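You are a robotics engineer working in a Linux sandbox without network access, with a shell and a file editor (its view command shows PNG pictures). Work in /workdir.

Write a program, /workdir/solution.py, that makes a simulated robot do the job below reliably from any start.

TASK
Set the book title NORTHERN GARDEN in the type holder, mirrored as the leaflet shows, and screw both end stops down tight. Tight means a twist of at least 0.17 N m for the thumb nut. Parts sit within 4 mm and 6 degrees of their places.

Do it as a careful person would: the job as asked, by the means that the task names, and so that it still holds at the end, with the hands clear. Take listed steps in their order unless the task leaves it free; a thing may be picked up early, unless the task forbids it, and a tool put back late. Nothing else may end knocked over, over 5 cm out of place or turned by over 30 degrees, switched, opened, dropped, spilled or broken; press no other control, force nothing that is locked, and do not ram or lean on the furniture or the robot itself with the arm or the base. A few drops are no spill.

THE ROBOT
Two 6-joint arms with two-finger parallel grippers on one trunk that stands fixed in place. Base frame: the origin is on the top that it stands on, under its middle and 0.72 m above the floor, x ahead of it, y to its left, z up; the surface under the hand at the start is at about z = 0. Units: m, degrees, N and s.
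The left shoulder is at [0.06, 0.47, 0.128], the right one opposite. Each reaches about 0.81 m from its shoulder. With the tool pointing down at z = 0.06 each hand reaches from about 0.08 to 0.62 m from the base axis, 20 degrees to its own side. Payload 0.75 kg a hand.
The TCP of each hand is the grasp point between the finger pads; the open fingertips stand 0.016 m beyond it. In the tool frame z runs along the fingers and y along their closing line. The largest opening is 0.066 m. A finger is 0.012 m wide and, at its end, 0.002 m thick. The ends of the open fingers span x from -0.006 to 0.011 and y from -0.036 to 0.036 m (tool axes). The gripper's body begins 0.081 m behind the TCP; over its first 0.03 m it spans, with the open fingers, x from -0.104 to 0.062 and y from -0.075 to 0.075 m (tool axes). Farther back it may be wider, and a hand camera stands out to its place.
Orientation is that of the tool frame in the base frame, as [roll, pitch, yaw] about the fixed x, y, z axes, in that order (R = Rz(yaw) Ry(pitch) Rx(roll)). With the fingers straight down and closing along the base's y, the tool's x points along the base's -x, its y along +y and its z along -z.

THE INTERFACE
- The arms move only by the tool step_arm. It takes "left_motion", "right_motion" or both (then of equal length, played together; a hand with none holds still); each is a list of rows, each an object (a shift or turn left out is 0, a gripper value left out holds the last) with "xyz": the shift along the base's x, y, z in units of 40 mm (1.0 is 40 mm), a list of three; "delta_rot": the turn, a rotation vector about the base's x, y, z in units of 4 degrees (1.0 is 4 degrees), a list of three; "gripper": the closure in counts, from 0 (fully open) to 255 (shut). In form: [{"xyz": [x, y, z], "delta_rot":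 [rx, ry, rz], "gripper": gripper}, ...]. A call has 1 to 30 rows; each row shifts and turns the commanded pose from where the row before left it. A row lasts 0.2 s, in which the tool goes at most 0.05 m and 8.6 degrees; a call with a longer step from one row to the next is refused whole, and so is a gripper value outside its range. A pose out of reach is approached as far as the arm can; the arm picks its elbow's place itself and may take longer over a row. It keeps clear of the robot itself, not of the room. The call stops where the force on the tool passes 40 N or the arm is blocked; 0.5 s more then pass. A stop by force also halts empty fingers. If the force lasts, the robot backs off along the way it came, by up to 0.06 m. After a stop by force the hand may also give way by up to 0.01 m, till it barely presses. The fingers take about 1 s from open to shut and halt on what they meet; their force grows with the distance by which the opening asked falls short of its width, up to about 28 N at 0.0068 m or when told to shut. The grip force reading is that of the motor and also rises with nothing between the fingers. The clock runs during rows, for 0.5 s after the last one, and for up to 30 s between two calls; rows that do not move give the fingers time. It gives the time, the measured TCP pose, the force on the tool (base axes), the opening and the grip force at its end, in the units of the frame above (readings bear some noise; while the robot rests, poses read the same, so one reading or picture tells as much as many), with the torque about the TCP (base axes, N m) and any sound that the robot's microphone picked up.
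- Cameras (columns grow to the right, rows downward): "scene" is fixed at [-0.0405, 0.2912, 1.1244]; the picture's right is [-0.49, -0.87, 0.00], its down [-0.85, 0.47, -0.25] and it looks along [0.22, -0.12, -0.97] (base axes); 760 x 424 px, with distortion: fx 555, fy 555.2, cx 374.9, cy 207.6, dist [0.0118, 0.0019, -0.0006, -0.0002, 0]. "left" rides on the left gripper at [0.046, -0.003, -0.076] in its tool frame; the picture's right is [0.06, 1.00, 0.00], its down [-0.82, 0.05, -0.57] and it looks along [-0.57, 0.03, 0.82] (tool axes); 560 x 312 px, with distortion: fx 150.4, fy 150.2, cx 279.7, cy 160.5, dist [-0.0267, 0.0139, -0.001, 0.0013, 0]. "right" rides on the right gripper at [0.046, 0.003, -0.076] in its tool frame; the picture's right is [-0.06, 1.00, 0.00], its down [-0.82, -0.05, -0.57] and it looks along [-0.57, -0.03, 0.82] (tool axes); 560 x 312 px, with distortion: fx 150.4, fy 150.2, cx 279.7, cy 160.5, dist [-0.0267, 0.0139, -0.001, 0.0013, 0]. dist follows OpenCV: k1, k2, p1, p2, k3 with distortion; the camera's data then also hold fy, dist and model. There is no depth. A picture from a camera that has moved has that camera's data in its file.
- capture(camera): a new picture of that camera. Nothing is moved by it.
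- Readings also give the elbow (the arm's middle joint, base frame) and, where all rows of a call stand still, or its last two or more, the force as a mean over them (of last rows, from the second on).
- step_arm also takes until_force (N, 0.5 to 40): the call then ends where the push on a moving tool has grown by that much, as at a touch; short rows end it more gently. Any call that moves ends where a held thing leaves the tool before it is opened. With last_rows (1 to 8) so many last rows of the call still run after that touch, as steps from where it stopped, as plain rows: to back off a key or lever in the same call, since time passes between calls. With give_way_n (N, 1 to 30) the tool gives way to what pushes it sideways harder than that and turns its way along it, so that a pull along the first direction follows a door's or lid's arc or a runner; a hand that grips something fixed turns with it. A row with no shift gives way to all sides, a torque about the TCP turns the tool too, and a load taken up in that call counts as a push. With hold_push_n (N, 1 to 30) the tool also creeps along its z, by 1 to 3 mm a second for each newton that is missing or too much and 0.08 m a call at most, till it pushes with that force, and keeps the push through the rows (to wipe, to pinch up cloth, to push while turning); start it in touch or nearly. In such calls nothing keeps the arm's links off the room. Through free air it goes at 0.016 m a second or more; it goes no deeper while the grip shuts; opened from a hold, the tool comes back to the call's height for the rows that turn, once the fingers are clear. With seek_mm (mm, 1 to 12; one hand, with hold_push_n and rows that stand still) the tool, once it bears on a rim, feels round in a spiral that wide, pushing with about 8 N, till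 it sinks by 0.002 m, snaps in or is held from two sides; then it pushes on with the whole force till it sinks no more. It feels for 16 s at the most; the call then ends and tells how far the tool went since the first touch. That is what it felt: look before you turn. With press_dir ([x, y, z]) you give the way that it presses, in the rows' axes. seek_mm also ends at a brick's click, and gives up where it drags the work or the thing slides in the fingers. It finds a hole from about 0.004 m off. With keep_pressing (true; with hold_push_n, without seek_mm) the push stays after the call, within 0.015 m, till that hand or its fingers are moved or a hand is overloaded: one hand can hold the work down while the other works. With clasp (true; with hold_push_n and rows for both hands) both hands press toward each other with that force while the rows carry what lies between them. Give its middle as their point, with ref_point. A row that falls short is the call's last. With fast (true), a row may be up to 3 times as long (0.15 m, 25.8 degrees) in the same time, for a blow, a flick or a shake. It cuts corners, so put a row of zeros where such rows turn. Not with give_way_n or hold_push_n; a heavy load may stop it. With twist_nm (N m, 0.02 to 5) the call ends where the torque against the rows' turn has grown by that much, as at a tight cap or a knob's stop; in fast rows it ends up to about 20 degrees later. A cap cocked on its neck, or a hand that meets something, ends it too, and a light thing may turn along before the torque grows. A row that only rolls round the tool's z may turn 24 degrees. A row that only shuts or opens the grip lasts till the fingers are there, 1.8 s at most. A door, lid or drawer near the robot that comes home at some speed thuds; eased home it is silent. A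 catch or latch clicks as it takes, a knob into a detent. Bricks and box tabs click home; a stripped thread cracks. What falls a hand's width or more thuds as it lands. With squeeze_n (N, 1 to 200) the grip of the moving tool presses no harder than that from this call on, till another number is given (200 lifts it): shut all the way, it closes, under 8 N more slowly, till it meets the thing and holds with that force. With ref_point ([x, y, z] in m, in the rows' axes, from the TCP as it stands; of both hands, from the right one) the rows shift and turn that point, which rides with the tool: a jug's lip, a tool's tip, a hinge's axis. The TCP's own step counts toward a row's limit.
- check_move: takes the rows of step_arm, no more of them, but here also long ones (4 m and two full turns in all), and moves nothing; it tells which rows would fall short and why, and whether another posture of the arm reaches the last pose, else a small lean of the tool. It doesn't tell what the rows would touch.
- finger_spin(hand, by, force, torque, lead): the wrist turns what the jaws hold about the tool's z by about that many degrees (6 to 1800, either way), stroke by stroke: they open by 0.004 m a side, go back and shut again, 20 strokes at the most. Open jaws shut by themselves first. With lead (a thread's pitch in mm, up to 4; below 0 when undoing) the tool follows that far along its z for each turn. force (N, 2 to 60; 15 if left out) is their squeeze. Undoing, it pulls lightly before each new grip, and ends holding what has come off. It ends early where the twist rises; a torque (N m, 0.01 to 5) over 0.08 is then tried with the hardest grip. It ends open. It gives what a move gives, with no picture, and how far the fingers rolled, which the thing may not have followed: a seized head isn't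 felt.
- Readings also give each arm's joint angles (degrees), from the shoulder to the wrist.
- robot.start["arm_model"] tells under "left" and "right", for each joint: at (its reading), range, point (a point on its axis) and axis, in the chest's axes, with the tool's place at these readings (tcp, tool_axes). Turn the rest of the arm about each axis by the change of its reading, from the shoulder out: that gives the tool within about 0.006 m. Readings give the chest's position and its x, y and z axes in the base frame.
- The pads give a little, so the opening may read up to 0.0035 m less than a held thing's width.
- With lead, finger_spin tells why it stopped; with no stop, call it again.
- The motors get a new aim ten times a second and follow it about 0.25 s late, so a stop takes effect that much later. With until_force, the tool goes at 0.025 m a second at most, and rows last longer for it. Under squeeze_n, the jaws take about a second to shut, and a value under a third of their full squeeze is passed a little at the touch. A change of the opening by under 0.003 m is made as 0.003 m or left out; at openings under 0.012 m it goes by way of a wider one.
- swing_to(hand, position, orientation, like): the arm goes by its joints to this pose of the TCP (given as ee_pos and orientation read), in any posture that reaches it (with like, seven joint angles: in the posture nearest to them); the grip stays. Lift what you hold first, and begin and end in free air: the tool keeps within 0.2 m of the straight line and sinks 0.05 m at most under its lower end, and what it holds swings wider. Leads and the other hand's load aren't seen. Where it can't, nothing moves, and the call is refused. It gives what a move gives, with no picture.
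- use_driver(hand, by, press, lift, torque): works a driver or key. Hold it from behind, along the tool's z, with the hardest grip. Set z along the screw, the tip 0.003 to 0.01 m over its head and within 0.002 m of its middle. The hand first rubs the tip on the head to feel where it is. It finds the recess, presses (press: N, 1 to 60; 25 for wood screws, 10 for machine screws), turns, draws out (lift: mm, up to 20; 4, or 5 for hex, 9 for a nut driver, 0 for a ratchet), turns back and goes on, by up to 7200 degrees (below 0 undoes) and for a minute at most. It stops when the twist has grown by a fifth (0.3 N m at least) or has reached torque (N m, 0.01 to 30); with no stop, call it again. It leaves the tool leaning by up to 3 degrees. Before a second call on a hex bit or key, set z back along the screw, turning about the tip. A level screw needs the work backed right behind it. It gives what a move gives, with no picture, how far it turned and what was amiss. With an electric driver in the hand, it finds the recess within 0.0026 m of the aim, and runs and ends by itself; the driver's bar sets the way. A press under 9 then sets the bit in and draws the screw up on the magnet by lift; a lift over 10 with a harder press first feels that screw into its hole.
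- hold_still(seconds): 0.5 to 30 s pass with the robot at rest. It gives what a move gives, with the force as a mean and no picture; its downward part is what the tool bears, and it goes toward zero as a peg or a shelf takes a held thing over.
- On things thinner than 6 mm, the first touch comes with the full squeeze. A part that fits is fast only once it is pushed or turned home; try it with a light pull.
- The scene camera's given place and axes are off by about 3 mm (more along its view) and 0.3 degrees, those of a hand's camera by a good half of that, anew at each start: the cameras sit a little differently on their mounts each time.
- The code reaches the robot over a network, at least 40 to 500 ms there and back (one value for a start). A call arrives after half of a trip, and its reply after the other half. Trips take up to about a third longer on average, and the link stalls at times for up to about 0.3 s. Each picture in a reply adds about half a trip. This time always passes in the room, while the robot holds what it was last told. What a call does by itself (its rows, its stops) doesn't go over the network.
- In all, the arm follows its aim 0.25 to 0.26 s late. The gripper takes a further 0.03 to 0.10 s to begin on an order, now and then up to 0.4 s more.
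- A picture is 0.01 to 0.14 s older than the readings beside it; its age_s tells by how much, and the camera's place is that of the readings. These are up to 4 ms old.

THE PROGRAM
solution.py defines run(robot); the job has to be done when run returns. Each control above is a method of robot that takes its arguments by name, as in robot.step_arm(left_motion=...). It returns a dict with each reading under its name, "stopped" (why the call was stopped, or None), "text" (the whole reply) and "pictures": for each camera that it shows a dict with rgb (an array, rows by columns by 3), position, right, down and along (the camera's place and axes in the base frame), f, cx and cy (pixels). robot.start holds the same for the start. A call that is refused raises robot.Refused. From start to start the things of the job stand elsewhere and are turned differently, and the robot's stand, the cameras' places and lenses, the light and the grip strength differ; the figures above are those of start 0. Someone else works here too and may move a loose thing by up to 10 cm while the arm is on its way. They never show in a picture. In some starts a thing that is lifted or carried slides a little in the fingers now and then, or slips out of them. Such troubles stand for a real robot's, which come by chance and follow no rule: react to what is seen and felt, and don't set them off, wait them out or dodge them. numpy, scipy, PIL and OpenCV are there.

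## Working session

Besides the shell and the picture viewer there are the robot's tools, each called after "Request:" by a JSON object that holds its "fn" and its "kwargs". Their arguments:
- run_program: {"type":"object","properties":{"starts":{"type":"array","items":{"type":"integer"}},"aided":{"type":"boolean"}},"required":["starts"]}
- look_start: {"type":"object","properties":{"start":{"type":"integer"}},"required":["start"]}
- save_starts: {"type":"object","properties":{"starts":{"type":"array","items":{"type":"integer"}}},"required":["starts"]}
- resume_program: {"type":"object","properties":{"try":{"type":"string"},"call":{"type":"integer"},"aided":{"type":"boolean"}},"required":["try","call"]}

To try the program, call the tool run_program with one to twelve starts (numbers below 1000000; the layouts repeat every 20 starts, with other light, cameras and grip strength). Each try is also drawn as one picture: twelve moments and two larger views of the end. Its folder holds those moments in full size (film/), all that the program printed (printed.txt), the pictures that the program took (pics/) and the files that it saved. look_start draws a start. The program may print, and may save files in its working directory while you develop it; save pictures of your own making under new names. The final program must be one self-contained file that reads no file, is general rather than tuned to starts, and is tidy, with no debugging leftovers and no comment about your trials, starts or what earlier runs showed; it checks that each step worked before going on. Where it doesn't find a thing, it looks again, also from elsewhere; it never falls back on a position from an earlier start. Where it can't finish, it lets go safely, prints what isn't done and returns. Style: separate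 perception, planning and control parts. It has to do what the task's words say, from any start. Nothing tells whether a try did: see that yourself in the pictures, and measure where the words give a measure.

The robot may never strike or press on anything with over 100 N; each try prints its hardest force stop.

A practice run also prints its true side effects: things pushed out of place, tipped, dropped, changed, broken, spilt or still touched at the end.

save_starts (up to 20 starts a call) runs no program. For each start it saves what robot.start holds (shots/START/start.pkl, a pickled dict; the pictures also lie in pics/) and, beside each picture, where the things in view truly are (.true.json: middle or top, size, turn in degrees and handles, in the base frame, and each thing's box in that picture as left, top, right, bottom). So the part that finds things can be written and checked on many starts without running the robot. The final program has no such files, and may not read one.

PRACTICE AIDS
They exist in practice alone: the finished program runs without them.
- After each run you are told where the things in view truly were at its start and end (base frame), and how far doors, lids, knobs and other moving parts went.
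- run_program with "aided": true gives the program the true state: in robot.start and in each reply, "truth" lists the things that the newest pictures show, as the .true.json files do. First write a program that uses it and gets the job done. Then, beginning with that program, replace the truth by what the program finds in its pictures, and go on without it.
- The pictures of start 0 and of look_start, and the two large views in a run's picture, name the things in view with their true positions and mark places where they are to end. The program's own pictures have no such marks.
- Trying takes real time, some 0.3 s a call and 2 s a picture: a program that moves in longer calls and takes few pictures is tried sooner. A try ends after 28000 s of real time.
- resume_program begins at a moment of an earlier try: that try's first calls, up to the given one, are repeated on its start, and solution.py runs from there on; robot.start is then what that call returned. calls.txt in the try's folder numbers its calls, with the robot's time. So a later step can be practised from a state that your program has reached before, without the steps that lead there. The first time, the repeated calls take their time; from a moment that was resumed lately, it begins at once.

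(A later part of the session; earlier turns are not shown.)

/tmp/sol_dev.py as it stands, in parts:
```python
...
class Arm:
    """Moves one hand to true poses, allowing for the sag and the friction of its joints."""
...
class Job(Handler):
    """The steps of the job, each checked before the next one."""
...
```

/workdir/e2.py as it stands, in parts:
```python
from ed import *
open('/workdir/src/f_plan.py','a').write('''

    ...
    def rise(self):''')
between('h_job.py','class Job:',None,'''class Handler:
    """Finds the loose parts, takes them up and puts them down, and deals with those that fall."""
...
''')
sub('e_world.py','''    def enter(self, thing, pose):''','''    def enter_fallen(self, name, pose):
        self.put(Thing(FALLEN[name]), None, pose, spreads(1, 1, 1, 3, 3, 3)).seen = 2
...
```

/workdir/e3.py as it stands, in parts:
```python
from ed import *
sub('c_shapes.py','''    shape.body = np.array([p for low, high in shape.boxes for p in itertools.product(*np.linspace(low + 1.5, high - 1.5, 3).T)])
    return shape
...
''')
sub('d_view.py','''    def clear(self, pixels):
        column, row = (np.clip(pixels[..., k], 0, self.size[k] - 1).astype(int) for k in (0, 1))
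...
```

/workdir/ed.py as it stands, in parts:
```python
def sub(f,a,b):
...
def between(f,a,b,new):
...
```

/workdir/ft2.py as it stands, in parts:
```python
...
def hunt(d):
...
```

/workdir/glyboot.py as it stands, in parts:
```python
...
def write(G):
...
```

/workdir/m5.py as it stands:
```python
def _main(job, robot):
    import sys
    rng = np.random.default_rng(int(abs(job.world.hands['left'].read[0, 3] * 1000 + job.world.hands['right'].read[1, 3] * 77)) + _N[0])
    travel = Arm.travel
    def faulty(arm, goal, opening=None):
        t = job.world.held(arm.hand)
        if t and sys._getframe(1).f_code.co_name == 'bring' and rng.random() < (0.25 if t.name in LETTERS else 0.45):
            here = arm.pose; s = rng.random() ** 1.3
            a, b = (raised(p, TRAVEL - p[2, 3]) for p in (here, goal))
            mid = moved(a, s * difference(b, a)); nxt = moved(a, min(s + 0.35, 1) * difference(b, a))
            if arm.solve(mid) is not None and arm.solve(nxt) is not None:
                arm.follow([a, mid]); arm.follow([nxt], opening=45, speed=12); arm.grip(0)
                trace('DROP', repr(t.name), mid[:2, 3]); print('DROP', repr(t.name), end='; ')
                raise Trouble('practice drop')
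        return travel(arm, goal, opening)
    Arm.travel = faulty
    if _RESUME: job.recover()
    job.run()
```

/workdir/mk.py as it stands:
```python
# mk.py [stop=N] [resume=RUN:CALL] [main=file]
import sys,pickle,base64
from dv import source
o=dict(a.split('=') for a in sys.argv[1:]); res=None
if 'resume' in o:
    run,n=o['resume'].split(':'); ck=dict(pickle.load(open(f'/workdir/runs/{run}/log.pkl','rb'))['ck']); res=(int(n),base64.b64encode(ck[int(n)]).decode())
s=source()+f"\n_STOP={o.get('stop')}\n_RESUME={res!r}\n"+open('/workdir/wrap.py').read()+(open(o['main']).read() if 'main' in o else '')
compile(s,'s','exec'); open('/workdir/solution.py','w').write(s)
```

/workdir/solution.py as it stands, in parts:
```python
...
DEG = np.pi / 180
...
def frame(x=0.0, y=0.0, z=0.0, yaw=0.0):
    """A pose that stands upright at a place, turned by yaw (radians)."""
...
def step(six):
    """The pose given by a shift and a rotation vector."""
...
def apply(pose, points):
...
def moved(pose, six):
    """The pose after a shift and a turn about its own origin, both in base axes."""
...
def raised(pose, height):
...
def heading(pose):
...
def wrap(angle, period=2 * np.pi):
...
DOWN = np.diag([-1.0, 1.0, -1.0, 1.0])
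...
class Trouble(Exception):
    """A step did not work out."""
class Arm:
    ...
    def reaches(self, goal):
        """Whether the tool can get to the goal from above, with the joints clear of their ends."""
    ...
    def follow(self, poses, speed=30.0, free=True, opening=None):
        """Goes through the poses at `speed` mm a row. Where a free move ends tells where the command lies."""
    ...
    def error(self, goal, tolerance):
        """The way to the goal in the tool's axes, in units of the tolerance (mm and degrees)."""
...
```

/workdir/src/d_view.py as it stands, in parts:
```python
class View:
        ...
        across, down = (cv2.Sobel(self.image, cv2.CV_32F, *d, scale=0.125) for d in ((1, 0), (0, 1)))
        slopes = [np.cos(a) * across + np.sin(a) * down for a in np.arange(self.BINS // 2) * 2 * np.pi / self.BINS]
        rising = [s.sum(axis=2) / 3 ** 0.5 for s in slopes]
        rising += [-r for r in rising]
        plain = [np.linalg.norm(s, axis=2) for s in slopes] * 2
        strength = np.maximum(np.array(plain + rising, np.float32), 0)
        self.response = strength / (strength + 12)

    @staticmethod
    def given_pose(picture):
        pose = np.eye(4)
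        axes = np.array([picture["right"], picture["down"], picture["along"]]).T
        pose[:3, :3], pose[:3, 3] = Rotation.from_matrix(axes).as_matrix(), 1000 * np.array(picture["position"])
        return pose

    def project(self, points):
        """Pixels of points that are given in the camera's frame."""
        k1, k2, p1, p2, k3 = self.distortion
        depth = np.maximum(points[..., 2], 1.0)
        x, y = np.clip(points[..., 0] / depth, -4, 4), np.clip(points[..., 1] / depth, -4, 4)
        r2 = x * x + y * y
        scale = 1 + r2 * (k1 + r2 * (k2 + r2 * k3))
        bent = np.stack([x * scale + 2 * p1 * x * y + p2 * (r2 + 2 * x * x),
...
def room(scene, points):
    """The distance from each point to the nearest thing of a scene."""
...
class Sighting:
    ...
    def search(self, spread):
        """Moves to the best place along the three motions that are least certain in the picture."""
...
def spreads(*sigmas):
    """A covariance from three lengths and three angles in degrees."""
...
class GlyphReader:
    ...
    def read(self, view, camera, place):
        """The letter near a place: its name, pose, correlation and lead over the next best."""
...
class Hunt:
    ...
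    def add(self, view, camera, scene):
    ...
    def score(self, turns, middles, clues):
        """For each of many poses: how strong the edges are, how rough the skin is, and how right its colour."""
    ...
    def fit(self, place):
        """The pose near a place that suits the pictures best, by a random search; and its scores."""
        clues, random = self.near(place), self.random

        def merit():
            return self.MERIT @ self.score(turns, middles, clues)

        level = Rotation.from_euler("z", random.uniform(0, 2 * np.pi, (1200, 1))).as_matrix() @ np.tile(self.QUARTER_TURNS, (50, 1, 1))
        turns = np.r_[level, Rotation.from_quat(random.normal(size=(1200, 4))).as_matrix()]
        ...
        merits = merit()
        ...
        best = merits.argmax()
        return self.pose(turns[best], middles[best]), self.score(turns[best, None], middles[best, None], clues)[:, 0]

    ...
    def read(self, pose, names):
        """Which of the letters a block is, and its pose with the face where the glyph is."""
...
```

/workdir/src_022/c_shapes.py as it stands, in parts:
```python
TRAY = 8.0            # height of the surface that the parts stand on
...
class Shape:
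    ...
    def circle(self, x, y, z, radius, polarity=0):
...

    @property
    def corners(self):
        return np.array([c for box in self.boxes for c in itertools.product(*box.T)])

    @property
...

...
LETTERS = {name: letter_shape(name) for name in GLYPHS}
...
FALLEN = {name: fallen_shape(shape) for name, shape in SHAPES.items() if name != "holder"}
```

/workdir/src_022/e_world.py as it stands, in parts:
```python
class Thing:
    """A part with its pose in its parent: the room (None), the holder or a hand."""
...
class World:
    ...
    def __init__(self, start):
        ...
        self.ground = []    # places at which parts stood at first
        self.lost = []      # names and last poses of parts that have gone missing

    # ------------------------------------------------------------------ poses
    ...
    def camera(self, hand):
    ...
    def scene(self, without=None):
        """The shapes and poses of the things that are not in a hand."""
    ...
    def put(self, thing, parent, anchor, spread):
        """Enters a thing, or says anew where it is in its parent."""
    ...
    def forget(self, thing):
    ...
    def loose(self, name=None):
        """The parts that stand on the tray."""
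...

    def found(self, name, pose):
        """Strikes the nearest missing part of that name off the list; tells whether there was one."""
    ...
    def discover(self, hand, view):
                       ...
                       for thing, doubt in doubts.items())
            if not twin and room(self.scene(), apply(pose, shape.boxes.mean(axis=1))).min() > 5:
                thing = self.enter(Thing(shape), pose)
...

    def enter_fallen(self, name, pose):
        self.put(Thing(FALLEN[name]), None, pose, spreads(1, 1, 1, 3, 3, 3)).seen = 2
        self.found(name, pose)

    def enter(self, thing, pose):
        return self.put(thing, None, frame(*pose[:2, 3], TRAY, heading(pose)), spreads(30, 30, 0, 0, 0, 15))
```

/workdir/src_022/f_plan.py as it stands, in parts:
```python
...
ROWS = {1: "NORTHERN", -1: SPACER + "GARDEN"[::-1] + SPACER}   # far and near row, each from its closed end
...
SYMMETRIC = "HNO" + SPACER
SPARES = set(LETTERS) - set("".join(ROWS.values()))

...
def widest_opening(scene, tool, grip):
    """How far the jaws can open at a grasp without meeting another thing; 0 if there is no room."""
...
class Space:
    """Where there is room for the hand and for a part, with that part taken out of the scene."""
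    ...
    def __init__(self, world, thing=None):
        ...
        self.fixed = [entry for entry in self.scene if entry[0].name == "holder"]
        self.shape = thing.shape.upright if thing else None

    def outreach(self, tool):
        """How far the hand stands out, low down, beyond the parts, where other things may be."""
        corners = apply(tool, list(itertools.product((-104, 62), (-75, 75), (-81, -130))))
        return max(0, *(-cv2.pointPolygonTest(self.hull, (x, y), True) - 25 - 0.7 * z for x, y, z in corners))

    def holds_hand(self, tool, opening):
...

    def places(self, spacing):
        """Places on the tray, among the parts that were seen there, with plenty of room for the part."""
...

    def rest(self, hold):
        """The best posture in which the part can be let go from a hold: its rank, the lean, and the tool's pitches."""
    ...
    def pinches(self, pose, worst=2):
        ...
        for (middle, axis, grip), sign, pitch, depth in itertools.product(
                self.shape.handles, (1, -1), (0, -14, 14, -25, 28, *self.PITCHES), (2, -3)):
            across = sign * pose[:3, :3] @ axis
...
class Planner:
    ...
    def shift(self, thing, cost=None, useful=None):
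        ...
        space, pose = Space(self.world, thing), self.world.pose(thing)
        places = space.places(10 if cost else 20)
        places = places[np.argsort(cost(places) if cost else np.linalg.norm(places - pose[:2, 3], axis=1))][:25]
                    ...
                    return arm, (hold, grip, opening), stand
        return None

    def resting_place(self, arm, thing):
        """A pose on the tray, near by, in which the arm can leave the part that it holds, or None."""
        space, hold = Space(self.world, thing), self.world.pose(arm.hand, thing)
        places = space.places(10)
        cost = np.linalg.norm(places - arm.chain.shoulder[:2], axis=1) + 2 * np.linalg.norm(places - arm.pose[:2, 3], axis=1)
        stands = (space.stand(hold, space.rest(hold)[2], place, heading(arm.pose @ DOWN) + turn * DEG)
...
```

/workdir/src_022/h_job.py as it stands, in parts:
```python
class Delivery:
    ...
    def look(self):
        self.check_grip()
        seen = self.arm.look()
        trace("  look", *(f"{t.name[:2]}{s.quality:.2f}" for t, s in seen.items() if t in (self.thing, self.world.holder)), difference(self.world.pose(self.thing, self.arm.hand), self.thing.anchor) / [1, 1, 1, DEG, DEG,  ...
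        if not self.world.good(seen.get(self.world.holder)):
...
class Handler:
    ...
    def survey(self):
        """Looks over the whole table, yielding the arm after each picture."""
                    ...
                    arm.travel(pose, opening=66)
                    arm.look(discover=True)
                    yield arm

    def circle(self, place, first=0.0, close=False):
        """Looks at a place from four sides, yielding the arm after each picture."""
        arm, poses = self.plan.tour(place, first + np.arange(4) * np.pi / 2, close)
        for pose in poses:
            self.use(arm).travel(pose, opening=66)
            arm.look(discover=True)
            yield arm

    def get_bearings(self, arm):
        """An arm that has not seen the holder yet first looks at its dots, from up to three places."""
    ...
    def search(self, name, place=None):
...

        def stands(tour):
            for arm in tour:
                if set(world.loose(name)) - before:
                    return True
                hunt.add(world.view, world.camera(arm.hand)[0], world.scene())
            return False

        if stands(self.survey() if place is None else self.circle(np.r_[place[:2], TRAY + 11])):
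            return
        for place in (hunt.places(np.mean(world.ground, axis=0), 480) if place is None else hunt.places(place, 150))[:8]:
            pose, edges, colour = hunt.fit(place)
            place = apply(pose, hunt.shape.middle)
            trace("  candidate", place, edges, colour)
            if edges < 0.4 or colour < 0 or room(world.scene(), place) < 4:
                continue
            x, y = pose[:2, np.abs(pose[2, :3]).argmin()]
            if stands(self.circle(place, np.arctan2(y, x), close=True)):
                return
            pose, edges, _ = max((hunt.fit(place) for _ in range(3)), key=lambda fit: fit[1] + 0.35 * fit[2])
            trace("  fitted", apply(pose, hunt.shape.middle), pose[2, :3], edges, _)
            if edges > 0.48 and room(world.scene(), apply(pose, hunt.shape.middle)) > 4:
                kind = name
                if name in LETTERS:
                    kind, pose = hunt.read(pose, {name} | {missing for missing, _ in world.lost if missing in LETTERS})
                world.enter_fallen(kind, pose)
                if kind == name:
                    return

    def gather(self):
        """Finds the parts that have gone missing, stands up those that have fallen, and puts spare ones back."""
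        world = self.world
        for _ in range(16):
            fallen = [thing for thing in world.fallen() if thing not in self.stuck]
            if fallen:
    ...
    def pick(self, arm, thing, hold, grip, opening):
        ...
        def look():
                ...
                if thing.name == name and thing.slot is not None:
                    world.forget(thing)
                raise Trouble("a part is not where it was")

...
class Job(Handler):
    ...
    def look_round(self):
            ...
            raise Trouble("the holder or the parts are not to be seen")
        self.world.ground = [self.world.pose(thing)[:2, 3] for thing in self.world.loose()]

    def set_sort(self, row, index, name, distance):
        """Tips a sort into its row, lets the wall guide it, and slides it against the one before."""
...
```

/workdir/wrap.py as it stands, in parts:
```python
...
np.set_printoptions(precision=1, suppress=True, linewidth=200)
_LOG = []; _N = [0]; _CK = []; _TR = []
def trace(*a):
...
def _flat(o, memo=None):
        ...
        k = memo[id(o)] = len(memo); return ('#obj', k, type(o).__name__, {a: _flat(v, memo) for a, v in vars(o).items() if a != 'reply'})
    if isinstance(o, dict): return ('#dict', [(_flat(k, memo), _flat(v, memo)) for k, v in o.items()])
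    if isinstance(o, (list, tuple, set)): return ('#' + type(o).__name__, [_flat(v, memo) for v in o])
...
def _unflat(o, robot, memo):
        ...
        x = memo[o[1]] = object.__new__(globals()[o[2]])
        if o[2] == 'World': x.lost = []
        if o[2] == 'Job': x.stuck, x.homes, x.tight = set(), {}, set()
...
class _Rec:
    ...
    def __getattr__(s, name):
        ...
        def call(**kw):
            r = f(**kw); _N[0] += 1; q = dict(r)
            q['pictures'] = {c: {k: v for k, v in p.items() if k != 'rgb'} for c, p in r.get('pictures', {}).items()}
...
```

```bash
cd /workdir; PYTHONPATH=. python - <<'E'
from ed import *
# ---- world: census
sub('e_world.py','''        self.lost = []      # names and last poses of parts that have gone missing
''','''        self.census = collections.Counter()    # how many parts of each name there were at first
        self.lost = []      # names and last poses of parts that have gone missing
        self.taken = []     # places at which something unknown was felt
''')
sub('e_world.py','''    def found(self, name, pose):''','''    def missing(self):
        return self.census - collections.Counter(thing.shape.upright.name for thing in self.things)

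    def found(self, name, pose):''')
sub('e_world.py','''            if not twin and room(self.scene(), apply(pose, shape.boxes.mean(axis=1))).min() > 5:''',
'''            possible = shape.name in LETTERS or shape.name in self.missing() or not self.census
            if possible and not twin and room(self.scene(), apply(pose, shape.boxes.mean(axis=1))).min() > 5:''')
sub('e_world.py','''    def enter_fallen(self, name, pose):
        self.put(Thing(FALLEN[name]), None, pose, spreads(1, 1, 1, 3, 3, 3)).seen = 2
''','''    def enter_fallen(self, name, pose):
        """Enters a part in any posture; one that seems to lie flat on the tray is taken to do so."""
        shape, spread = FALLEN[name], spreads(1, 1, 1, 3, 3, 3)
        up, middle = pose[:3, :3] @ max((axis for _, axis in shape.upright.rests), key=lambda axis: pose[2, :3] @ axis), apply(pose, shape.middle)
        flat = frame(*middle) @ step(np.r_[0, 0, 0, np.cross(up, Z)]) @ frame(*-middle) @ pose
        gap = apply(flat, shape.corners)[:, 2].min() - TRAY
        if up[2] > np.cos(9 * DEG) and abs(gap) < 3.5:
            pose = raised(flat, -gap)
        self.put(Thing(shape), None, pose, spread).seen = 2
''')
sub('e_world.py',"shape, spread = FALLEN[name], spreads(1, 1, 1, 3, 3, 3)\n        up, middle = pose[:3, :3] @ max((axis for _, axis in shape.upright.rests), key=lambda axis: pose[2, :3] @ axis), apply(pose, shape.middle)",
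 "shape = FALLEN[name]\n        up, middle = pose[:3, :3] @ shape.upright.nearest_rest(pose)[1], apply(pose, shape.middle)")
sub('e_world.py',"self.put(Thing(shape), None, pose, spread).seen = 2","self.put(Thing(shape), None, pose, spreads(1, 1, 1, 3, 3, 3)).seen = 2")
sub('c_shapes.py','''    @property
    def corners(self):''','''    def nearest_rest(self, pose):
        return max(self.rests, key=lambda rest: pose[2, :3] @ rest[1])

    @property
    def corners(self):''')
# ---- planning
sub('f_plan.py','''        self.shape = thing.shape.upright if thing else None

    def outreach(self, tool):
        """How far the hand stands out, low down, beyond the parts, where other things may be."""
        corners = apply(tool, list(itertools.product((-104, 62), (-75, 75), (-81, -130))))
        return max(0, *(-cv2.pointPolygonTest(self.hull, (x, y), True) - 25 - 0.7 * z for x, y, z in corners))
''','''        self.shape, self.taken = thing.shape.upright if thing else None, world.taken

    def beyond(self, point):
        """How far a point lies outside the area where the parts stood; other things may be there."""
        return -cv2.pointPolygonTest(self.hull, (point[0], point[1]), True)

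    def outreach(self, tool):
        """How far the hand stands out of that area, low down."""
        corners = apply(tool, list(itertools.product((-104, 62), (-75, 75), (-81, -130))))
        return max(0, *(self.beyond(corner) - 25 - 0.7 * corner[2] for corner in corners))

    def bears(self, shape, pose):
        """Whether a part could lie in that pose: on something, and not within it."""
        points = apply(pose, np.r_[shape.corners, shape.points])
        lowest = points[:, 2].min()
        return lowest > -5 and min(lowest - TRAY, room(self.scene, points).min()) < 4.5 < room(self.scene, apply(pose, shape.middle))
''')
between('f_plan.py','    def places(self, spacing):','    def rest(self, hold):','''    def places(self, spacing, cost):
        """Free places among the parts, the cheapest and roomiest first."""
        left, top, width, height = cv2.boundingRect(self.hull)
        places = np.array([(x, y, TRAY + 4) for x in range(left, left + width, spacing) for y in range(top, top + height, spacing)
                           if self.beyond((x, y)) <= 0 and all(np.hypot(*place - (x, y)) > 35 for place in self.taken)])
        spare = room(self.scene, places) - np.linalg.norm(np.ptp(self.shape.corners, axis=0)[:2]) / 2
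        places, spare = places[spare > 2, :2], spare[spare > 2]
        return places[np.argsort(cost(places) + 15 * np.maximum(15 - spare, 0))]

    def admits(self, stand, hold, grip):
        """Whether the held part can be set down in that pose and let go."""
        return (room(self.scene, apply(stand, self.shape.corners)).min() > 4 and widest_opening(self.scene, stand @ hold, grip) > 0
                and self.holds_hand(stand @ hold, grip + 12))

''')
sub('f_plan.py',"(0, -14, 14, -25, 28, *self.PITCHES)","(0, -14, 14, -25, 25, 36, *self.PITCHES)")
between('f_plan.py',"        places = space.places(10 if cost else 20)","        return None\n\n    def resting_place",'''        places = space.places(8, cost) if cost else space.places(20, lambda places: np.linalg.norm(places - pose[:2, 3], axis=1))
        pinches = ((arm, pinch) for pinch in space.pinches(pose) for arm in self.arms if arm.reaches(pose @ pinch[1]))
        for arm, (_, hold, grip, opening) in itertools.islice(pinches, 12):
            rank, _, pitch, level = space.rest(hold)
            idle = 0 < space.shape.nearest_rest(pose)[0] <= rank
            for place, turn in itertools.product(places[:25], sorted(range(-150, 181, 30), key=abs)[idle:]):
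                yaw = heading(pose @ hold @ DOWN) + turn * DEG
                stand, settled = (space.stand(hold, angle, place, yaw) for angle in (pitch, level))
                if space.outreach(stand @ hold) or not space.admits(stand, hold, grip) or not arm.reaches(stand @ hold):
                    continue
                if self.can_tip(arm, space, raised(settled, -2), rank) if rank else not useful or useful(settled):
                    trace("--- shift", thing.name, arm.side, pose[:3, 3], pose[2, :3], "rank", rank, "pitch", np.arcsin(-(pose @ hold)[2, 0]) / DEG, pitch, level, "open", grip, opening, "to", place, turn)
                    return arm, (hold, grip, opening), stand
''')
sub('f_plan.py','''    def resting_place(self, arm, thing):''','''    @staticmethod
    def can_tip(arm, space, pose, rank):
        """Whether the arm could tip a part further from that pose, also if it came to lie a little turned."""
        return any(all(arm.reaches(moved(pose @ hold, [0, 0, 0, 0, 0, turn * DEG])) for turn in (10, -10))
                   for cost, hold, _, _ in space.pinches(pose, rank - 1)[:4] if cost < 300 * rank + 200)

    def resting_place(self, arm, thing):''')
between('f_plan.py','''        places = space.places(10)
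        cost''',None,'''        places = space.places(10, lambda places: np.linalg.norm(places - arm.chain.shoulder[:2], axis=1)
                              + 2 * np.linalg.norm(places - arm.pose[:2, 3], axis=1))
        stands = (space.stand(hold, space.rest(hold)[2], place, heading(arm.pose @ DOWN) + turn * DEG)
                  for turn in (0, 45, -45, 90, -90) for place in places)
        return next((stand for stand in stands if space.admits(stand, hold, arm.hand.opening) and arm.reaches(stand @ hold)), None)
''')
# ---- control
between('h_job.py','''        def stands(tour):''','''    def gather(self):''','''        def stands(tour):
            for arm in tour:
                if any(thing.seen > 2 for thing in set(world.loose(name)) - before):
                    return True
                hunt.add(world.view, world.camera(arm.hand)[0], world.scene())
            return False

        def credible(merit, pose, least):
            space, middle = Space(world), apply(pose, hunt.shape.middle)
            trace("  fitted" if least > 0.45 else "  candidate", middle, pose[2, :3], merit, space.bears(hunt.shape, pose))
            return merit > (least if space.beyond(middle) < 55 else 0.68) and (least < 0.45 or space.bears(hunt.shape, pose))

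        if stands(self.survey() if place is None else self.circle(np.r_[place[:2], TRAY + 11])):
            return
        places = hunt.places(np.mean(world.ground, axis=0), 480) if place is None else hunt.places(place, 150)
        places = [place for place in places if Space(world).beyond(place) < 130]
        for merit, pose in sorted(map(hunt.fit, places[:14]), key=lambda fit: -fit[0])[:4]:
            place = apply(pose, hunt.shape.middle)
            if room(world.scene(), place) < 4 or not credible(merit, pose, 0.38):
                continue
            x, y = pose[:2, np.abs(pose[2, :3]).argmin()]
            if stands(self.circle(place, np.arctan2(y, x), close=True)):
                return
            merit, pose = max((hunt.fit(place) for _ in range(3)), key=lambda fit: fit[0])
            if credible(merit, pose, 0.48):
                kind = name
                if name in LETTERS:
                    kind, pose = hunt.read(pose, {name} | (set(world.missing()) & set(LETTERS)))
                world.enter_fallen(kind, pose)
                if kind == name:
                    return

''')
sub('d_view.py','''        """The pose near a place that suits the pictures best, by a random search; and its scores."""''','''        """The merit of the pose near a place that suits the pictures best, and that pose, by a random search."""''')
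sub('d_view.py','''        return self.pose(turns[best], middles[best]), self.score(turns[best, None], middles[best, None], clues)[:, 0]''','''        return merits[best], self.pose(turns[best], middles[best])''')
between('h_job.py','''        arm.look()
        hold = world.pose(arm.hand, thing)''','''        world.forget(thing)
        arm.follow([raised(arm.pose, 35)], speed=8)''','''        arm.look(discover=True)
        hold, grip = world.pose(arm.hand, thing), arm.hand.opening
        if grip < 6 or room(world.scene(), apply(stand, thing.shape.corners)).min() < 2:
            raise Trouble("a part has slipped, or its place is not free")
        arm.follow([raised(stand, 5) @ hold], speed=6)
        arm.follow([raised(stand, -1.5) @ hold], speed=2, free=False)
        trace("  put", arm.error(stand @ hold, [1] * 6), arm.hand.force, arm.hand.opening)
        if (arm.pose - stand @ hold)[2, 3] > 6:
            world.taken.append(apply(stand, thing.shape.middle)[:2])
            raise Trouble("something lies where a part was to be put")
        arm.follow([raised(arm.pose, 0.3)], free=False, opening=widest_opening(world.scene(), arm.pose, grip) or grip + 6)
''')
sub('h_job.py','''        self.world.ground = [self.world.pose(thing)[:2, 3] for thing in self.world.loose()]
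''','''        self.world.ground = [self.world.pose(thing)[:2, 3] for thing in self.world.loose()]
        self.world.census = collections.Counter(thing.name for thing in self.world.loose()) | NEEDED
''')
sub('f_plan.py','''SPARES = set(LETTERS) - set("".join(ROWS.values()))''','''NEEDED = collections.Counter([*"".join(ROWS.values())] + ["stop", "nut"] * len(ROWS))
SPARES = set(LETTERS) - set(NEEDED)''')
E
python - <<'E'
s=open('/workdir/wrap.py').read()
s=s.replace("if o[2] == 'World': x.lost = []","if o[2] == 'World': x.lost, x.taken, x.census = [], [], NEEDED + collections.Counter('BCPF')")
s=s.replace("    if isinstance(o, dict): return","    if isinstance(o, collections.Counter): return o\n    if isinstance(o, dict): return")
s=s.replace("            r = f(**kw); _N[0] += 1;","            if _N[0] > _CAP[0]: print('CAP'); raise SystemExit\n            r = f(**kw); _N[0] += 1;").replace("_LOG = [];","_CAP = [1300]; _LOG = [];")
open('/workdir/wrap.py','w').write(s)
E
python mk.py; python -m pyflakes solution.py 2>&1 | head; grep -n "Counter" wrap.py | cut -c1-150
```

```text
python3.13: No module named pyflakes
23:    if isinstance(o, collections.Counter): return o
39:        if o[2] == 'World': x.lost, x.taken, x.census = [], [], NEEDED + collections.Counter('BCPF')
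```

```bash
cd /workdir; python - <<'E'
s=open('m5.py').read()
s=s.replace("(0.25 if t.name in LETTERS else 0.45)","(0.4 if t.name in LETTERS else 0.6) and t.name not in last[-1:]")
s=s.replace("    travel = Arm.travel\n","    travel = Arm.travel; last = []; Job.TRIES = 4; _CAP[0] = _N[0] + 600\n").replace("                trace('DROP'","                last.append(t.name); trace('DROP'")
open('m5.py','w').write(s)
E
python mk.py main=m5.py
```

```text
(no output)
```

Request:
{"fn": "run_program", "kwargs": {"starts": [32,33,34,35,36,37], "aided": true}}

```text
start 32: the program ran to its end; ended at 1459 s after 601 calls; force stops 0; side effects: type is still touched; type does not stay where it was left; picture: runs/023_start32/film.png
truly, at the start (base frame, m): type holder middle [0.22, 0.015, 0.024], turned -90.0 degrees; brass letter middle [0.175, 0.2, 0.02], turned -90.0 degrees; brass letter middle [0.175, -0.22, 0.02], turned -90.0 degrees; brass letter middle [0.175, 0.35, 0.02], turned -90.0 degrees; brass letter middle [0.175, -0.17, 0.02], turned -90.0 degrees; brass letter middle [0.175, -0.32, 0.02], turned -90.0 degrees; brass letter middle [0.305, 0.25, 0.02], turned -90.0 degrees; brass letter middle [0.24, 0.3, 0.02], turned -90.0 degrees; brass letter middle [0.24, 0.35, 0.02], turned -90.0 degrees; blank spacer middle [0.24, 0.2, 0.018], turned -90.0 degrees; brass letter middle [0.175, -0.27, 0.02], turned -90.0 degrees; brass letter middle [0.305, 0.2, 0.02], turned -90.0 degrees; brass letter middle [0.305, -0.22, 0.02], turned -90.0 degrees; brass letter middle [0.24, -0.17, 0.02], turned -90.0 degrees; brass letter middle [0.24, -0.27, 0.02], turned -90.0 degrees; brass letter middle [0.24, -0.32, 0.02], turned -90.0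 degrees
truly, at the end (base frame, m): type holder middle [0.22, 0.015, 0.024], turned -90.0 degrees; brass letter middle [0.241, 0.074, 0.043], turned -90.0 degrees; brass letter middle [0.24, -0.027, 0.043], turned -90.0 degrees; brass letter middle [0.219, 0.198, 0.02], turned -16.0 degrees; brass letter middle [0.24, 0.007, 0.043], turned -90.0 degrees; brass letter middle [0.24, 0.024, 0.043], turned -90.0 degrees; brass letter middle [0.293, 0.057, 0.053], turned 178.0 degrees; brass letter middle [0.241, -0.009, 0.043], turned -90.0 degrees; brass letter middle [0.199, 0.059, 0.043], turned -89.0 degrees; blank spacer middle [0.253, 0.187, 0.018], turned -95.0 degrees; brass letter middle [0.175, -0.27, 0.02], turned -90.0 degrees; brass letter middle [0.349, 0.221, 0.02], turned -92.0 degrees; brass letter middle [0.241, 0.056, 0.043], turned -90.0 degrees; brass letter middle [0.24, -0.17, 0.02], turned -90.0 degrees; brass letter middle [0.24, 0.04, 0.043], turned -90.0 degrees; brass letter middle [0.24, -0.045, 0.043], turned -90.0 degrees
DROP 'O'; ; DROP 'R'; ; DROP 'E'; ; TROUBLE sort 7 of the far row a sort does not go into its row; TROUBLE sort 7 of the far row the arm was stopped on its way: stopped in row 5 (left hand): the held thing left the tool; the commanded pose is now the measured one; DROP 'N'; ; TROUBLE sort 3 of the near row the arm was stopped on its way: stopped in row 9 (left hand): the held thing left the tool; the commanded pose is now the measured one; TROUBLE sort 3 of the near row the arm was stopped on its way: stopped in row 7 (left hand): the held thing left the tool; the commanded pose is now the measured one; DROP 'E'; ; CAP

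start 33: the program ran to its end; ended at 1480 s after 601 calls; force stops 0; side effects: none; picture: runs/023_start33/film.png
truly, at the start (base frame, m): type holder middle [0.22, 0.015, 0.024], turned -90.0 degrees; brass letter middle [0.175, 0.2, 0.02], turned -90.0 degrees; brass letter middle [0.175, -0.22, 0.02], turned -90.0 degrees; brass letter middle [0.175, 0.35, 0.02], turned -90.0 degrees; brass letter middle [0.175, -0.17, 0.02], turned -90.0 degrees; brass letter middle [0.175, -0.32, 0.02], turned -90.0 degrees; brass letter middle [0.305, 0.25, 0.02], turned -90.0 degrees; brass letter middle [0.24, 0.3, 0.02], turned -90.0 degrees; brass letter middle [0.24, 0.35, 0.02], turned -90.0 degrees; blank spacer middle [0.24, 0.2, 0.018], turned -90.0 degrees; brass letter middle [0.175, -0.27, 0.02], turned -90.0 degrees; brass letter middle [0.305, 0.2, 0.02], turned -90.0 degrees; brass letter middle [0.305, -0.22, 0.02], turned -90.0 degrees; brass letter middle [0.24, -0.17, 0.02], turned -90.0 degrees; brass letter middle [0.24, -0.27, 0.02], turned -90.0 degrees; brass letter middle [0.24, -0.32, 0.02], turned -90.0 degrees
truly, at the end (base frame, m): type holder middle [0.22, 0.015, 0.024], turned -90.0 degrees; brass letter middle [0.241, 0.074, 0.043], turned -90.0 degrees; brass letter middle [0.241, -0.027, 0.043], turned 90.0 degrees; brass letter middle [0.241, -0.009, 0.043], turned -90.0 degrees; brass letter middle [0.24, 0.007, 0.043], turned -90.0 degrees; brass letter middle [0.24, 0.024, 0.043], turned -90.0 degrees; brass letter middle [0.241, 0.04, 0.043], turned -90.0 degrees; brass letter middle [0.24, 0.056, 0.043], turned -90.0 degrees; brass letter middle [0.2, 0.059, 0.043], turned -90.0 degrees; blank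 spacer middle [0.24, 0.2, 0.018], turned -90.0 degrees; brass letter middle [0.175, -0.27, 0.02], turned -90.0 degrees; brass letter middle [0.218, 0.08, 0.058], turned -93.0 degrees; brass letter middle [0.2, 0.009, 0.043], turned -90.0 degrees; brass letter middle [0.199, 0.026, 0.043], turned -90.0 degrees; brass letter middle [0.2, 0.042, 0.043], turned -90.0 degrees; brass letter middle [0.241, -0.045, 0.043], turned -90.0 degrees
DROP 'O'; ; DROP 'E'; ; DROP 'N'; ; TROUBLE sort 8 of the far row the arm was stopped on its way: stopped in row 13 (left hand): the held thing left the tool; the commanded pose is now the measured one; DROP 'E'; ; DROP 'D'; ; DROP 'A'; ; CAP

start 34: the program ran to its end; ended at 1514 s after 531 calls; force stops 0; side effects: none; picture: runs/023_start34/film.png
truly, at the start (base frame, m): type holder middle [0.22, 0.015, 0.024], turned -90.0 degrees; brass letter middle [0.175, 0.2, 0.02], turned -90.0 degrees; brass letter middle [0.175, -0.22, 0.02], turned -90.0 degrees; brass letter middle [0.175, 0.35, 0.02], turned -90.0 degrees; brass letter middle [0.175, -0.17, 0.02], turned -90.0 degrees; brass letter middle [0.175, -0.32, 0.02], turned -90.0 degrees; brass letter middle [0.305, 0.25, 0.02], turned -90.0 degrees; brass letter middle [0.24, 0.3, 0.02], turned -90.0 degrees; brass letter middle [0.24, 0.35, 0.02], turned -90.0 degrees; blank spacer middle [0.24, 0.2, 0.018], turned -90.0 degrees; brass letter middle [0.175, -0.27, 0.02], turned -90.0 degrees; brass letter middle [0.305, 0.2, 0.02], turned -90.0 degrees; brass letter middle [0.305, -0.22, 0.02], turned -90.0 degrees; brass letter middle [0.24, -0.17, 0.02], turned -90.0 degrees; brass letter middle [0.24, -0.27, 0.02], turned -90.0 degrees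; brass letter middle [0.24, -0.32, 0.02], turned -90.0 degrees
truly, at the end (base frame, m): type holder middle [0.22, 0.015, 0.024], turned -90.0 degrees; brass letter middle [0.175, 0.2, 0.02], turned -90.0 degrees; brass letter middle [0.241, -0.027, 0.043], turned -90.0 degrees; brass letter middle [0.241, 0.056, 0.043], turned -91.0 degrees; brass letter middle [0.24, 0.007, 0.043], turned -90.0 degrees; brass letter middle [0.24, 0.024, 0.043], turned -90.0 degrees; brass letter middle [0.24, 0.04, 0.043], turned -90.0 degrees; brass letter middle [0.241, -0.009, 0.043], turned -90.0 degrees; brass letter middle [0.241, 0.074, 0.043], turned -91.0 degrees; blank spacer middle [0.24, 0.2, 0.018], turned -90.0 degrees; brass letter middle [0.175, -0.27, 0.02], turned -90.0 degrees; brass letter middle [0.305, 0.2, 0.02], turned -90.0 degrees; brass letter middle [0.305, -0.22, 0.02], turned -90.0 degrees; brass letter middle [0.24, -0.17, 0.02], turned -90.0 degrees; brass letter middle [0.234, -0.029, 0.066], turned -92.0 degrees; brass letter middle [0.24, -0.045, 0.043], turned -90.0 degrees
TROUBLE sort 2 of the far row a part is not where it was; DROP 'R'; ; DROP 'H'; ; DROP 'E'; ; DROP 'N'; ; DROP ' '; ; TROUBLE sort 1 of the near row the arm was stopped on its way: out of reach; TROUBLE sort 1 of the near row the arm was stopped on its way: out of reach; TROUBLE sort 1 of the near row the arm was stopped on its way: out of reach; Gave up: the arm was stopped on its way: out of reach. Not done: sort 1 of the near row, sort 2 of the near row, sort 3 of the near row, sort 4 of the near row, sort 5 of the near row, sort 6 of the near row, sort 7 of the near row, sort 8 of the near row, the far end stop, the near end stop, setting on the far nut, tightening the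 far nut, setting on the near nut, tightening the near nut

start 35: the program ran to its end; ended at 1445 s after 601 calls; force stops 0; side effects: none; picture: runs/023_start35/film.png
truly, at the start (base frame, m): type holder middle [0.22, 0.015, 0.024], turned -90.0 degrees; brass letter middle [0.175, 0.2, 0.02], turned -90.0 degrees; brass letter middle [0.175, -0.22, 0.02], turned -90.0 degrees; brass letter middle [0.175, 0.35, 0.02], turned -90.0 degrees; brass letter middle [0.175, -0.17, 0.02], turned -90.0 degrees; brass letter middle [0.175, -0.32, 0.02], turned -90.0 degrees; brass letter middle [0.305, 0.25, 0.02], turned -90.0 degrees; brass letter middle [0.24, 0.3, 0.02], turned -90.0 degrees; brass letter middle [0.24, 0.35, 0.02], turned -90.0 degrees; blank spacer middle [0.24, 0.2, 0.018], turned -90.0 degrees; brass letter middle [0.175, -0.27, 0.02], turned -90.0 degrees; brass letter middle [0.305, 0.2, 0.02], turned -90.0 degrees; brass letter middle [0.305, -0.22, 0.02], turned -90.0 degrees; brass letter middle [0.24, -0.17, 0.02], turned -90.0 degrees; brass letter middle [0.24, -0.27, 0.02], turned -90.0 degrees; brass letter middle [0.24, -0.32, 0.02], turned -90.0 degrees
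truly, at the end (base frame, m): type holder middle [0.22, 0.015, 0.024], turned -90.0 degrees; brass letter middle [0.2, 0.059, 0.043], turned -90.0 degrees; brass letter middle [0.241, -0.027, 0.043], turned -90.0 degrees; brass letter middle [0.2, 0.009, 0.043], turned -90.0 degrees; brass letter middle [0.241, 0.007, 0.043], turned -90.0 degrees; brass letter middle [0.241, 0.024, 0.043], turned -90.0 degrees; brass letter middle [0.2, 0.042, 0.043], turned -90.0 degrees; brass letter middle [0.241, -0.009, 0.043], turned -90.0 degrees; brass letter middle [0.241, 0.074, 0.043], turned -90.0 degrees; blank spacer middle [0.199, 0.076, 0.041], turned -90.0 degrees; brass letter middle [0.175, -0.27, 0.02], turned -90.0 degrees; brass letter middle [0.252, 0.204, 0.02], turned -26.0 degrees; brass letter middle [0.241, 0.056, 0.043], turned -90.0 degrees; brass letter middle [0.2, 0.026, 0.043], turned -90.0 degrees; brass letter middle [0.24, 0.04, 0.043], turned -90.0 degrees; brass letter middle [0.241, -0.045, 0.043], turned 90.0 degrees
TROUBLE sort 1 of the far row a part is not where it was; DROP 'N'; ; DROP 'R'; ; DROP 'E'; ; DROP ' '; ; TROUBLE sort 1 of the near row a part has shifted in the fingers; DROP 'A'; ; CAP

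start 36: the program ran to its end; ended at 1496 s after 601 calls; force stops 0; side effects: none; picture: runs/023_start36/film.png
truly, at the start (base frame, m): type holder middle [0.22, 0.015, 0.024], turned -90.0 degrees; brass letter middle [0.175, 0.2, 0.02], turned -90.0 degrees; brass letter middle [0.175, -0.22, 0.02], turned -90.0 degrees; brass letter middle [0.175, 0.35, 0.02], turned -90.0 degrees; brass letter middle [0.175, -0.17, 0.02], turned -90.0 degrees; brass letter middle [0.175, -0.32, 0.02], turned -90.0 degrees; brass letter middle [0.305, 0.25, 0.02], turned -90.0 degrees; brass letter middle [0.24, 0.3, 0.02], turned -90.0 degrees; brass letter middle [0.24, 0.35, 0.02], turned -90.0 degrees; blank spacer middle [0.24, 0.2, 0.018], turned -90.0 degrees; brass letter middle [0.175, -0.27, 0.02], turned -90.0 degrees; brass letter middle [0.305, 0.2, 0.02], turned -90.0 degrees; brass letter middle [0.305, -0.22, 0.02], turned -90.0 degrees; brass letter middle [0.24, -0.17, 0.02], turned -90.0 degrees; brass letter middle [0.24, -0.27, 0.02], turned -90.0 degrees; brass letter middle [0.24, -0.32, 0.02], turned -90.0 degrees
truly, at the end (base frame, m): type holder middle [0.22, 0.015, 0.024], turned -90.0 degrees; brass letter middle [0.2, 0.059, 0.043], turned -90.0 degrees; brass letter middle [0.241, -0.027, 0.043], turned -90.0 degrees; brass letter middle [0.2, 0.009, 0.043], turned -90.0 degrees; brass letter middle [0.241, 0.007, 0.043], turned -90.0 degrees; brass letter middle [0.241, 0.024, 0.043], turned -90.0 degrees; brass letter middle [0.2, 0.042, 0.043], turned -90.0 degrees; brass letter middle [0.241, -0.009, 0.043], turned -90.0 degrees; brass letter middle [0.241, 0.074, 0.043], turned -90.0 degrees; blank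 spacer middle [0.193, -0.085, 0.027], turned -78.0 degrees; brass letter middle [0.2, -0.027, 0.043], turned -90.0 degrees; brass letter middle [0.2, -0.009, 0.043], turned -90.0 degrees; brass letter middle [0.241, 0.056, 0.043], turned -90.0 degrees; brass letter middle [0.2, 0.026, 0.043], turned -90.0 degrees; brass letter middle [0.241, 0.04, 0.043], turned -90.0 degrees; brass letter middle [0.241, -0.045, 0.043], turned -90.0 degrees
DROP 'R'; ; DROP 'T'; ; DROP 'H'; ; TROUBLE sort 1 of the near row a part has shifted in the fingers; DROP ' '; ; DROP 'E'; ; DROP 'R'; ; DROP ' '; ; CAP

start 37: the program ran to its end; ended at 1575 s after 601 calls; force stops 0; side effects: none; picture: runs/023_start37/film.png
truly, at the start (base frame, m): type holder middle [0.22, 0.015, 0.024], turned -90.0 degrees; brass letter middle [0.175, 0.2, 0.02], turned -90.0 degrees; brass letter middle [0.175, -0.22, 0.02], turned -90.0 degrees; brass letter middle [0.175, 0.35, 0.02], turned -90.0 degrees; brass letter middle [0.175, -0.17, 0.02], turned -90.0 degrees; brass letter middle [0.175, -0.32, 0.02], turned -90.0 degrees; brass letter middle [0.305, 0.25, 0.02], turned -90.0 degrees; brass letter middle [0.24, 0.3, 0.02], turned -90.0 degrees; brass letter middle [0.24, 0.35, 0.02], turned -90.0 degrees; blank spacer middle [0.24, 0.2, 0.018], turned -90.0 degrees; brass letter middle [0.175, -0.27, 0.02], turned -90.0 degrees; brass letter middle [0.305, 0.2, 0.02], turned -90.0 degrees; brass letter middle [0.305, -0.22, 0.02], turned -90.0 degrees; brass letter middle [0.24, -0.17, 0.02], turned -90.0 degrees; brass letter middle [0.24, -0.27, 0.02], turned -90.0 degrees; brass letter middle [0.24, -0.32, 0.02], turned -90.0 degrees
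truly, at the end (base frame, m): type holder middle [0.22, 0.015, 0.024], turned -90.0 degrees; brass letter middle [0.241, 0.075, 0.043], turned -90.0 degrees; brass letter middle [0.241, -0.027, 0.043], turned -90.0 degrees; brass letter middle [0.241, -0.009, 0.043], turned -90.0 degrees; brass letter middle [0.241, 0.007, 0.043], turned -90.0 degrees; brass letter middle [0.241, 0.024, 0.043], turned -90.0 degrees; brass letter middle [0.199, 0.042, 0.043], turned -90.0 degrees; brass letter middle [0.199, 0.009, 0.043], turned -90.0 degrees; brass letter middle [0.24, -0.045, 0.043], turned -90.0 degrees; blank spacer middle [0.242, 0.2, 0.018], turned -91.0 degrees; brass letter middle [0.175, -0.27, 0.02], turned -90.0 degrees; brass letter middle [0.367, 0.138, 0.019], turned -89.0 degrees; brass letter middle [0.24, 0.056, 0.043], turned -90.0 degrees; brass letter middle [0.2, 0.026, 0.043], turned -90.0 degrees; brass letter middle [0.241, 0.04, 0.043], turned -90.0 degrees; brass letter middle [0.199, 0.059, 0.043], turned -90.0 degrees
DROP 'N'; ; DROP 'O'; ; DROP 'T'; ; DROP 'R'; ; DROP ' '; ; DROP 'E'; ; DROP 'A'; ; CAP
```

```bash
cd /workdir; python rt.py 023_start32 | grep -v "  see\|  grasp\|  width" | cut -c1-150
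```

```text
[61] DROP 'O' [ 179.8 -205.7]
[64] --- search 'O' [ 202.9 -139.6 84.6]
[72] --- O right [ 178.3 -207.9]
[99] DROP 'R' [212.7 139.9]
[102] --- search 'R' [232.5 16. 85.2]
[110] --- R left [239.3 301.1]
[169] DROP 'E' [ 241.8 -246.8]
[172] --- search 'E' [ 240. -140.1 83.4]
[180] --- E right [ 241.8 -250.7]
[239] TROUBLE  a sort does not go into its row
[244] put [ 0.2 0.2 0.4 -0.1 0. 0.4] [ 2.4 5.7 13.8] 20.10
[248] --- R left [292.5 38.2]
[256] TROUBLE  the arm was stopped on its way: stopped in row 5 (left hand): the held thing left the tool; the commanded pose is now the measured one
[259] --- shift R left [287.2 42.6 8. ] [0. 0. 1.] rank 0 pitch -0.00 0.00 0.00 open 17.10 33.10 to [293. -2.] -30
[261] see 0.96
[262] grasp [ 0.3 -0. -0.3 0. 0. -0. ] [ 0.8 -2.1 2.3]
[263] width 16.00 17.10
[267] put [ 0.6 1.1 0.8 0. 0.1 -0.1] [ 1.8 -4.1 12.6] 16.00
[271] --- R left [293.3 -3.9]
[294] DROP 'N' [240.9 216.2]
[297] --- search 'N' [238.1 120.1 83.5]
[305] candidate [147.2 171.6 15.6] [-0. -1. 0.1] 0.80 True
[310] fitted [147.1 171.4 15.5] [-0. -1. 0.1] 0.81 True TRUE [148.0, 170.0, 16.0] yaw 145 tilt 90
[310] faces 0.67R[-1. 0.3 0.1] 0.67R[-1. 0.3 0.1] 0.67R[-0.3 -1. 0. ] 0.67R[-0.3 -1. 0. ] 0.65N[ 1. -0.3 -0.1]
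[310] candidate [263.8 200. 16.8] [-0. 1. -0.1] 0.67 True
[318] fitted [265. 200.3 16.2] [-0. -1. -0.] 0.68 True TRUE [265.0, 199.0, 17.0] yaw -27 tilt 90
[318] faces 1.11N[ 0.4 -0.9 0. ] 0.64N[-0.9 -0.4 -0. ] 0.56N[-0.9 -0.4 -0. ] 0.55N[ 0. -0. -1.] 0.53N[ 0. -0. -1.]
[318] --- shift fallen R left [156.9 168.8 15.5] [0. 1. 0.] rank 1 pitch -13.99 -13.15 -13.15 open 23.00 39.00 to [213. 178.] -120
[320] see 0.85
[322] see 0.85
[323] grasp [-1. 0.6 0.1 -0. -0.1 0. ] [ 0.1 -1.8 3.3]
[324] width 20.10 23.00
[328] put [-1.4 -0.2 1. 0.2 -0.3 0.1] [-3.8 6.2 7.8] 20.10
[332] --- shift fallen N left [261.4 209.9 17.1] [0. 1. 0.] rank 1 pitch 0.00 0.00 0.00 open 23.00 39.00 to [313. 158.] -60
[334] see 0.54
[336] see 0.47
[337] grasp [-0.2 0.2 0.1 0.1 -0.1 0. ] [ 0.9 -1.7 2.8]
[338] width 22.40 23.00
[342] put [-0.6 -0.9 -0.5 0.3 0. 0. ] [ 0.1 -0.4 5.8] 22.40
[346] --- search 'R' [204.4 170.3 18.9]
[354] candidate [314.5 157.3 17.3] [ 0.1 -1. -0.1] 0.81 True
[362] fitted [314.8 157. 16.6] [0. 1. 0.] 0.78 True TRUE [315.0, 156.0, 17.0] yaw -45 tilt 90
[362] faces 1.07N[-0.6 -0.8 -0. ] 0.81R[-0.6 -0.8 -0. ] 0.57N[ 0.1 0. -1. ] 0.57N[ 0.1 0. -1. ] 0.55N[ 0.1 0. -1. ]
[362] candidate [210.8 178.4 16. ] [ 0. 1. -0.] 0.73 True
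[370] fitted [211.3 177.2 16.2] [ 0. -1. 0.] 0.77 True TRUE [212.0, 179.0, 16.0] yaw -142 tilt 90
[370] faces 1.03R[-0.7 0.7 0. ] 0.56R[-0. -0. -1.] 0.55R[-0. -0. -1.] 0.55R[-0.7 -0.7 0. ] 0.45R[-0.7 0.7 0. ]
[370] --- shift fallen N left [321.1 165. 17.1] [-0. 1. -0.] rank 0 pitch 36.00 -32.00 -54.65 open 21.00 37.00 to [313. 158.] 120
[372] see 0.73
[373] grasp [ 0.2 -0.2 0.6 0.1 -0.2 0.1] [ 1.2 -1.9 1.4]
[374] width 20.10 21.00
[379] put [ 0.2 -1.1 -0.1 0.4 -0. -0.1] [-1.6 -1.2 5.2] 20.10
[383] --- shift fallen R left [218.3 170.2 15.9] [-0. -1. 0.] rank 1 pitch 0.00 1.61 1.61 open 21.00 37.00 to [213. 198.] -60
[385] see 0.64
[386] grasp [-0.2 0.5 0.3 0.1 -0.2 -0.1] [ 1.3 -0.1 2.2]
[387] width 20.10 21.00
[391] put [ 0.3 0.2 1. 0.1 0.2 -0.1] [-1.4 1.8 11. ] 20.10
[395] --- search 'R' [210.1 186.6 18.7]
[403] candidate [212.7 196.8 15.8] [-0.1 -1. -0. ] 0.78 True
[411] fitted [212.5 196.4 16.3] [ 0. -1. -0.] 0.78 True TRUE [214.0, 198.0, 16.0] yaw -154 tilt 90
[411] faces 1.01R[0.3 1. 0. ] 0.57R[-0. 0. -1.] 0.57R[-1. 0.3 0. ] 0.57R[-0. 0. -1.] 0.43R[-0.3 -1. -0. ]
[411] --- shift fallen R left [209.7 186.5 16.6] [-0. -1. 0.] rank 0 pitch -32.00 42.00 58.00 open 21.00 37.00 to [213. 198.] 90
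[414] see 0.89
[415] grasp [ 0.7 0.9 -0.4 -0.1 0.2 -0. ] [0.5 0. 3.2]
[416] width 20.10 21.00
[421] put [ 0.4 -0.1 -0.3 -0.1 0.2 0.2] [ 3.8 -1.7 10.3] 20.10
[425] --- N left [173.4 199.4]
[479] TROUBLE  the arm was stopped on its way: stopped in row 9 (left hand): the held thing left the tool; the commanded pose is now the measured one
[482] --- search 'E' [241.3 125.2 82.4]
[490] candidate [340.4 133.7 18.8] [-0. -0. 1.] 0.83 True
[498] fitted [340.4 133.8 19. ] [0. 0. 1.] 0.78 True TRUE [343.0, 134.0, 19.0] yaw 91 tilt 90
[498] faces 0.96E[ 1. 0. -0.] 0.65E[-0. -0. -1.] 0.48E[ 1. 0. -0.] 0.44E[-0. -0. -1.] 0.38E[-1. -0. 0.]
[498] --- shift fallen E left [330.2 133.5 18.5] [ 1. 0. -0.] rank 1 pitch -0.00 -0.00 -0.00 open 23.00 39.00 to [313. 158.] 90
[500] see 0.86
[501] grasp [ 0.4 0.7 0. -0.1 -0.1 0.1] [ 0.9 -1.3 2.3]
[502] width 22.40 23.00
[506] put [ 0.1 0.1 1.1 -0.1 0.2 -0. ] [-0.2 -0.2 10.8] 22.40
[510] --- search 'E' [313.1 147.4 20.1]
[518] candidate [313.4 156.6 19.1] [-0. 0. 1.] 0.80 True
[526] fitted [312.9 156.8 18.5] [-0. -0. -1.] 0.77 True TRUE [315.0, 158.0, 19.0] yaw -179 tilt 90
[526] faces 1.12E[-0.1 1. -0. ] 0.64E[-0. -0. -1.] 0.57E[-1. -0.1 0. ] 0.43E[-0. -0. -1.] 0.37E[ 0.1 -1. 0. ]
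[526] --- shift fallen E left [313.5 146.6 18.5] [ 1. -0. -0.] rank 0 pitch -32.00 42.00 58.00 open 14.80 30.80 to [313. 158.] -120
[528] see 0.85
[530] see 0.69
[531] grasp [ 0. 0.1 0. -0. 0.1 -0.1] [ 0.4 -0.7 1.6]
[532] width 14.10 14.80
[533] TROUBLE  the arm was stopped on its way: stopped in row 7 (left hand): the held thing left the tool; the commanded pose is now the measured one
[536] --- search 'E' [311.4 146.6 100.2]
[544] candidate [285.9 170.6 15.5] [-0.1 1. -0. ] 0.77 True
[552] fitted [286.2 170.4 15.1] [ 0.1 -1. 0. ] 0.76 True TRUE [287.0, 171.0, 16.0] yaw 61 tilt 90
[552] faces 1.02E[-0.7 0.7 0.1] 0.54E[-0. 0. -1.] 0.51E[-0. 0. -1.] 0.50E[ 0.7 -0.7 -0.1] 0.42E[ 0.7 -0.7 -0.1]
[552] --- shift fallen E left [293.8 163.5 15.4] [0. 1. 0.] rank 0 pitch -25.00 42.00 65.00 open 21.00 37.00 to [293. 178.] 120
[555] see 0.86
[557] see 0.85
[558] grasp [ 0.2 -0.8 0.5 0. 0.4 0.2] [ 0.7 -0.1 2.5]
[559] width 20.10 21.00
[563] put [ 1.2 -1. 0.7 0.2 0.3 0.1] [-0.2 1. 5.8] 20.10
[567] --- E left [296.1 179.7]
[574] DROP 'E' [215.1 55.6]
[577] --- search 'E' [195.3 35.9 82.8]
[584] candidate [218.3 63.5 58.7] [-0.5 -0. 0.8] 0.62 True
[592] fitted [218.5 63.3 59.5] [ 0.5 0. -0.8] 0.60 True TRUE [220.0, 64.0, 60.0] yaw -89 tilt 50
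[592] faces 0.97E[ 0.8 -0. 0.5] 0.61E[-0.8 0. -0.5] 0.61E[ 0.5 -0. -0.8] 0.55E[-0.8 0. -0.5] 0.50E[ 0.5 -0. -0.8]
[592] --- shift fallen E left [209.8 63.4 54. ] [-0.8 -0. 0.5] rank 0 pitch -14.00 42.00 43.24 open 14.80 30.80 to [293. 58.] -90
[595] see 0.53
[597] see 0.48
[598] grasp [-0. 0.1 1.2 0.3 -0.2 0.2] [ 0.8 -1.4 3.1]
[599] width 14.10 14.80
```

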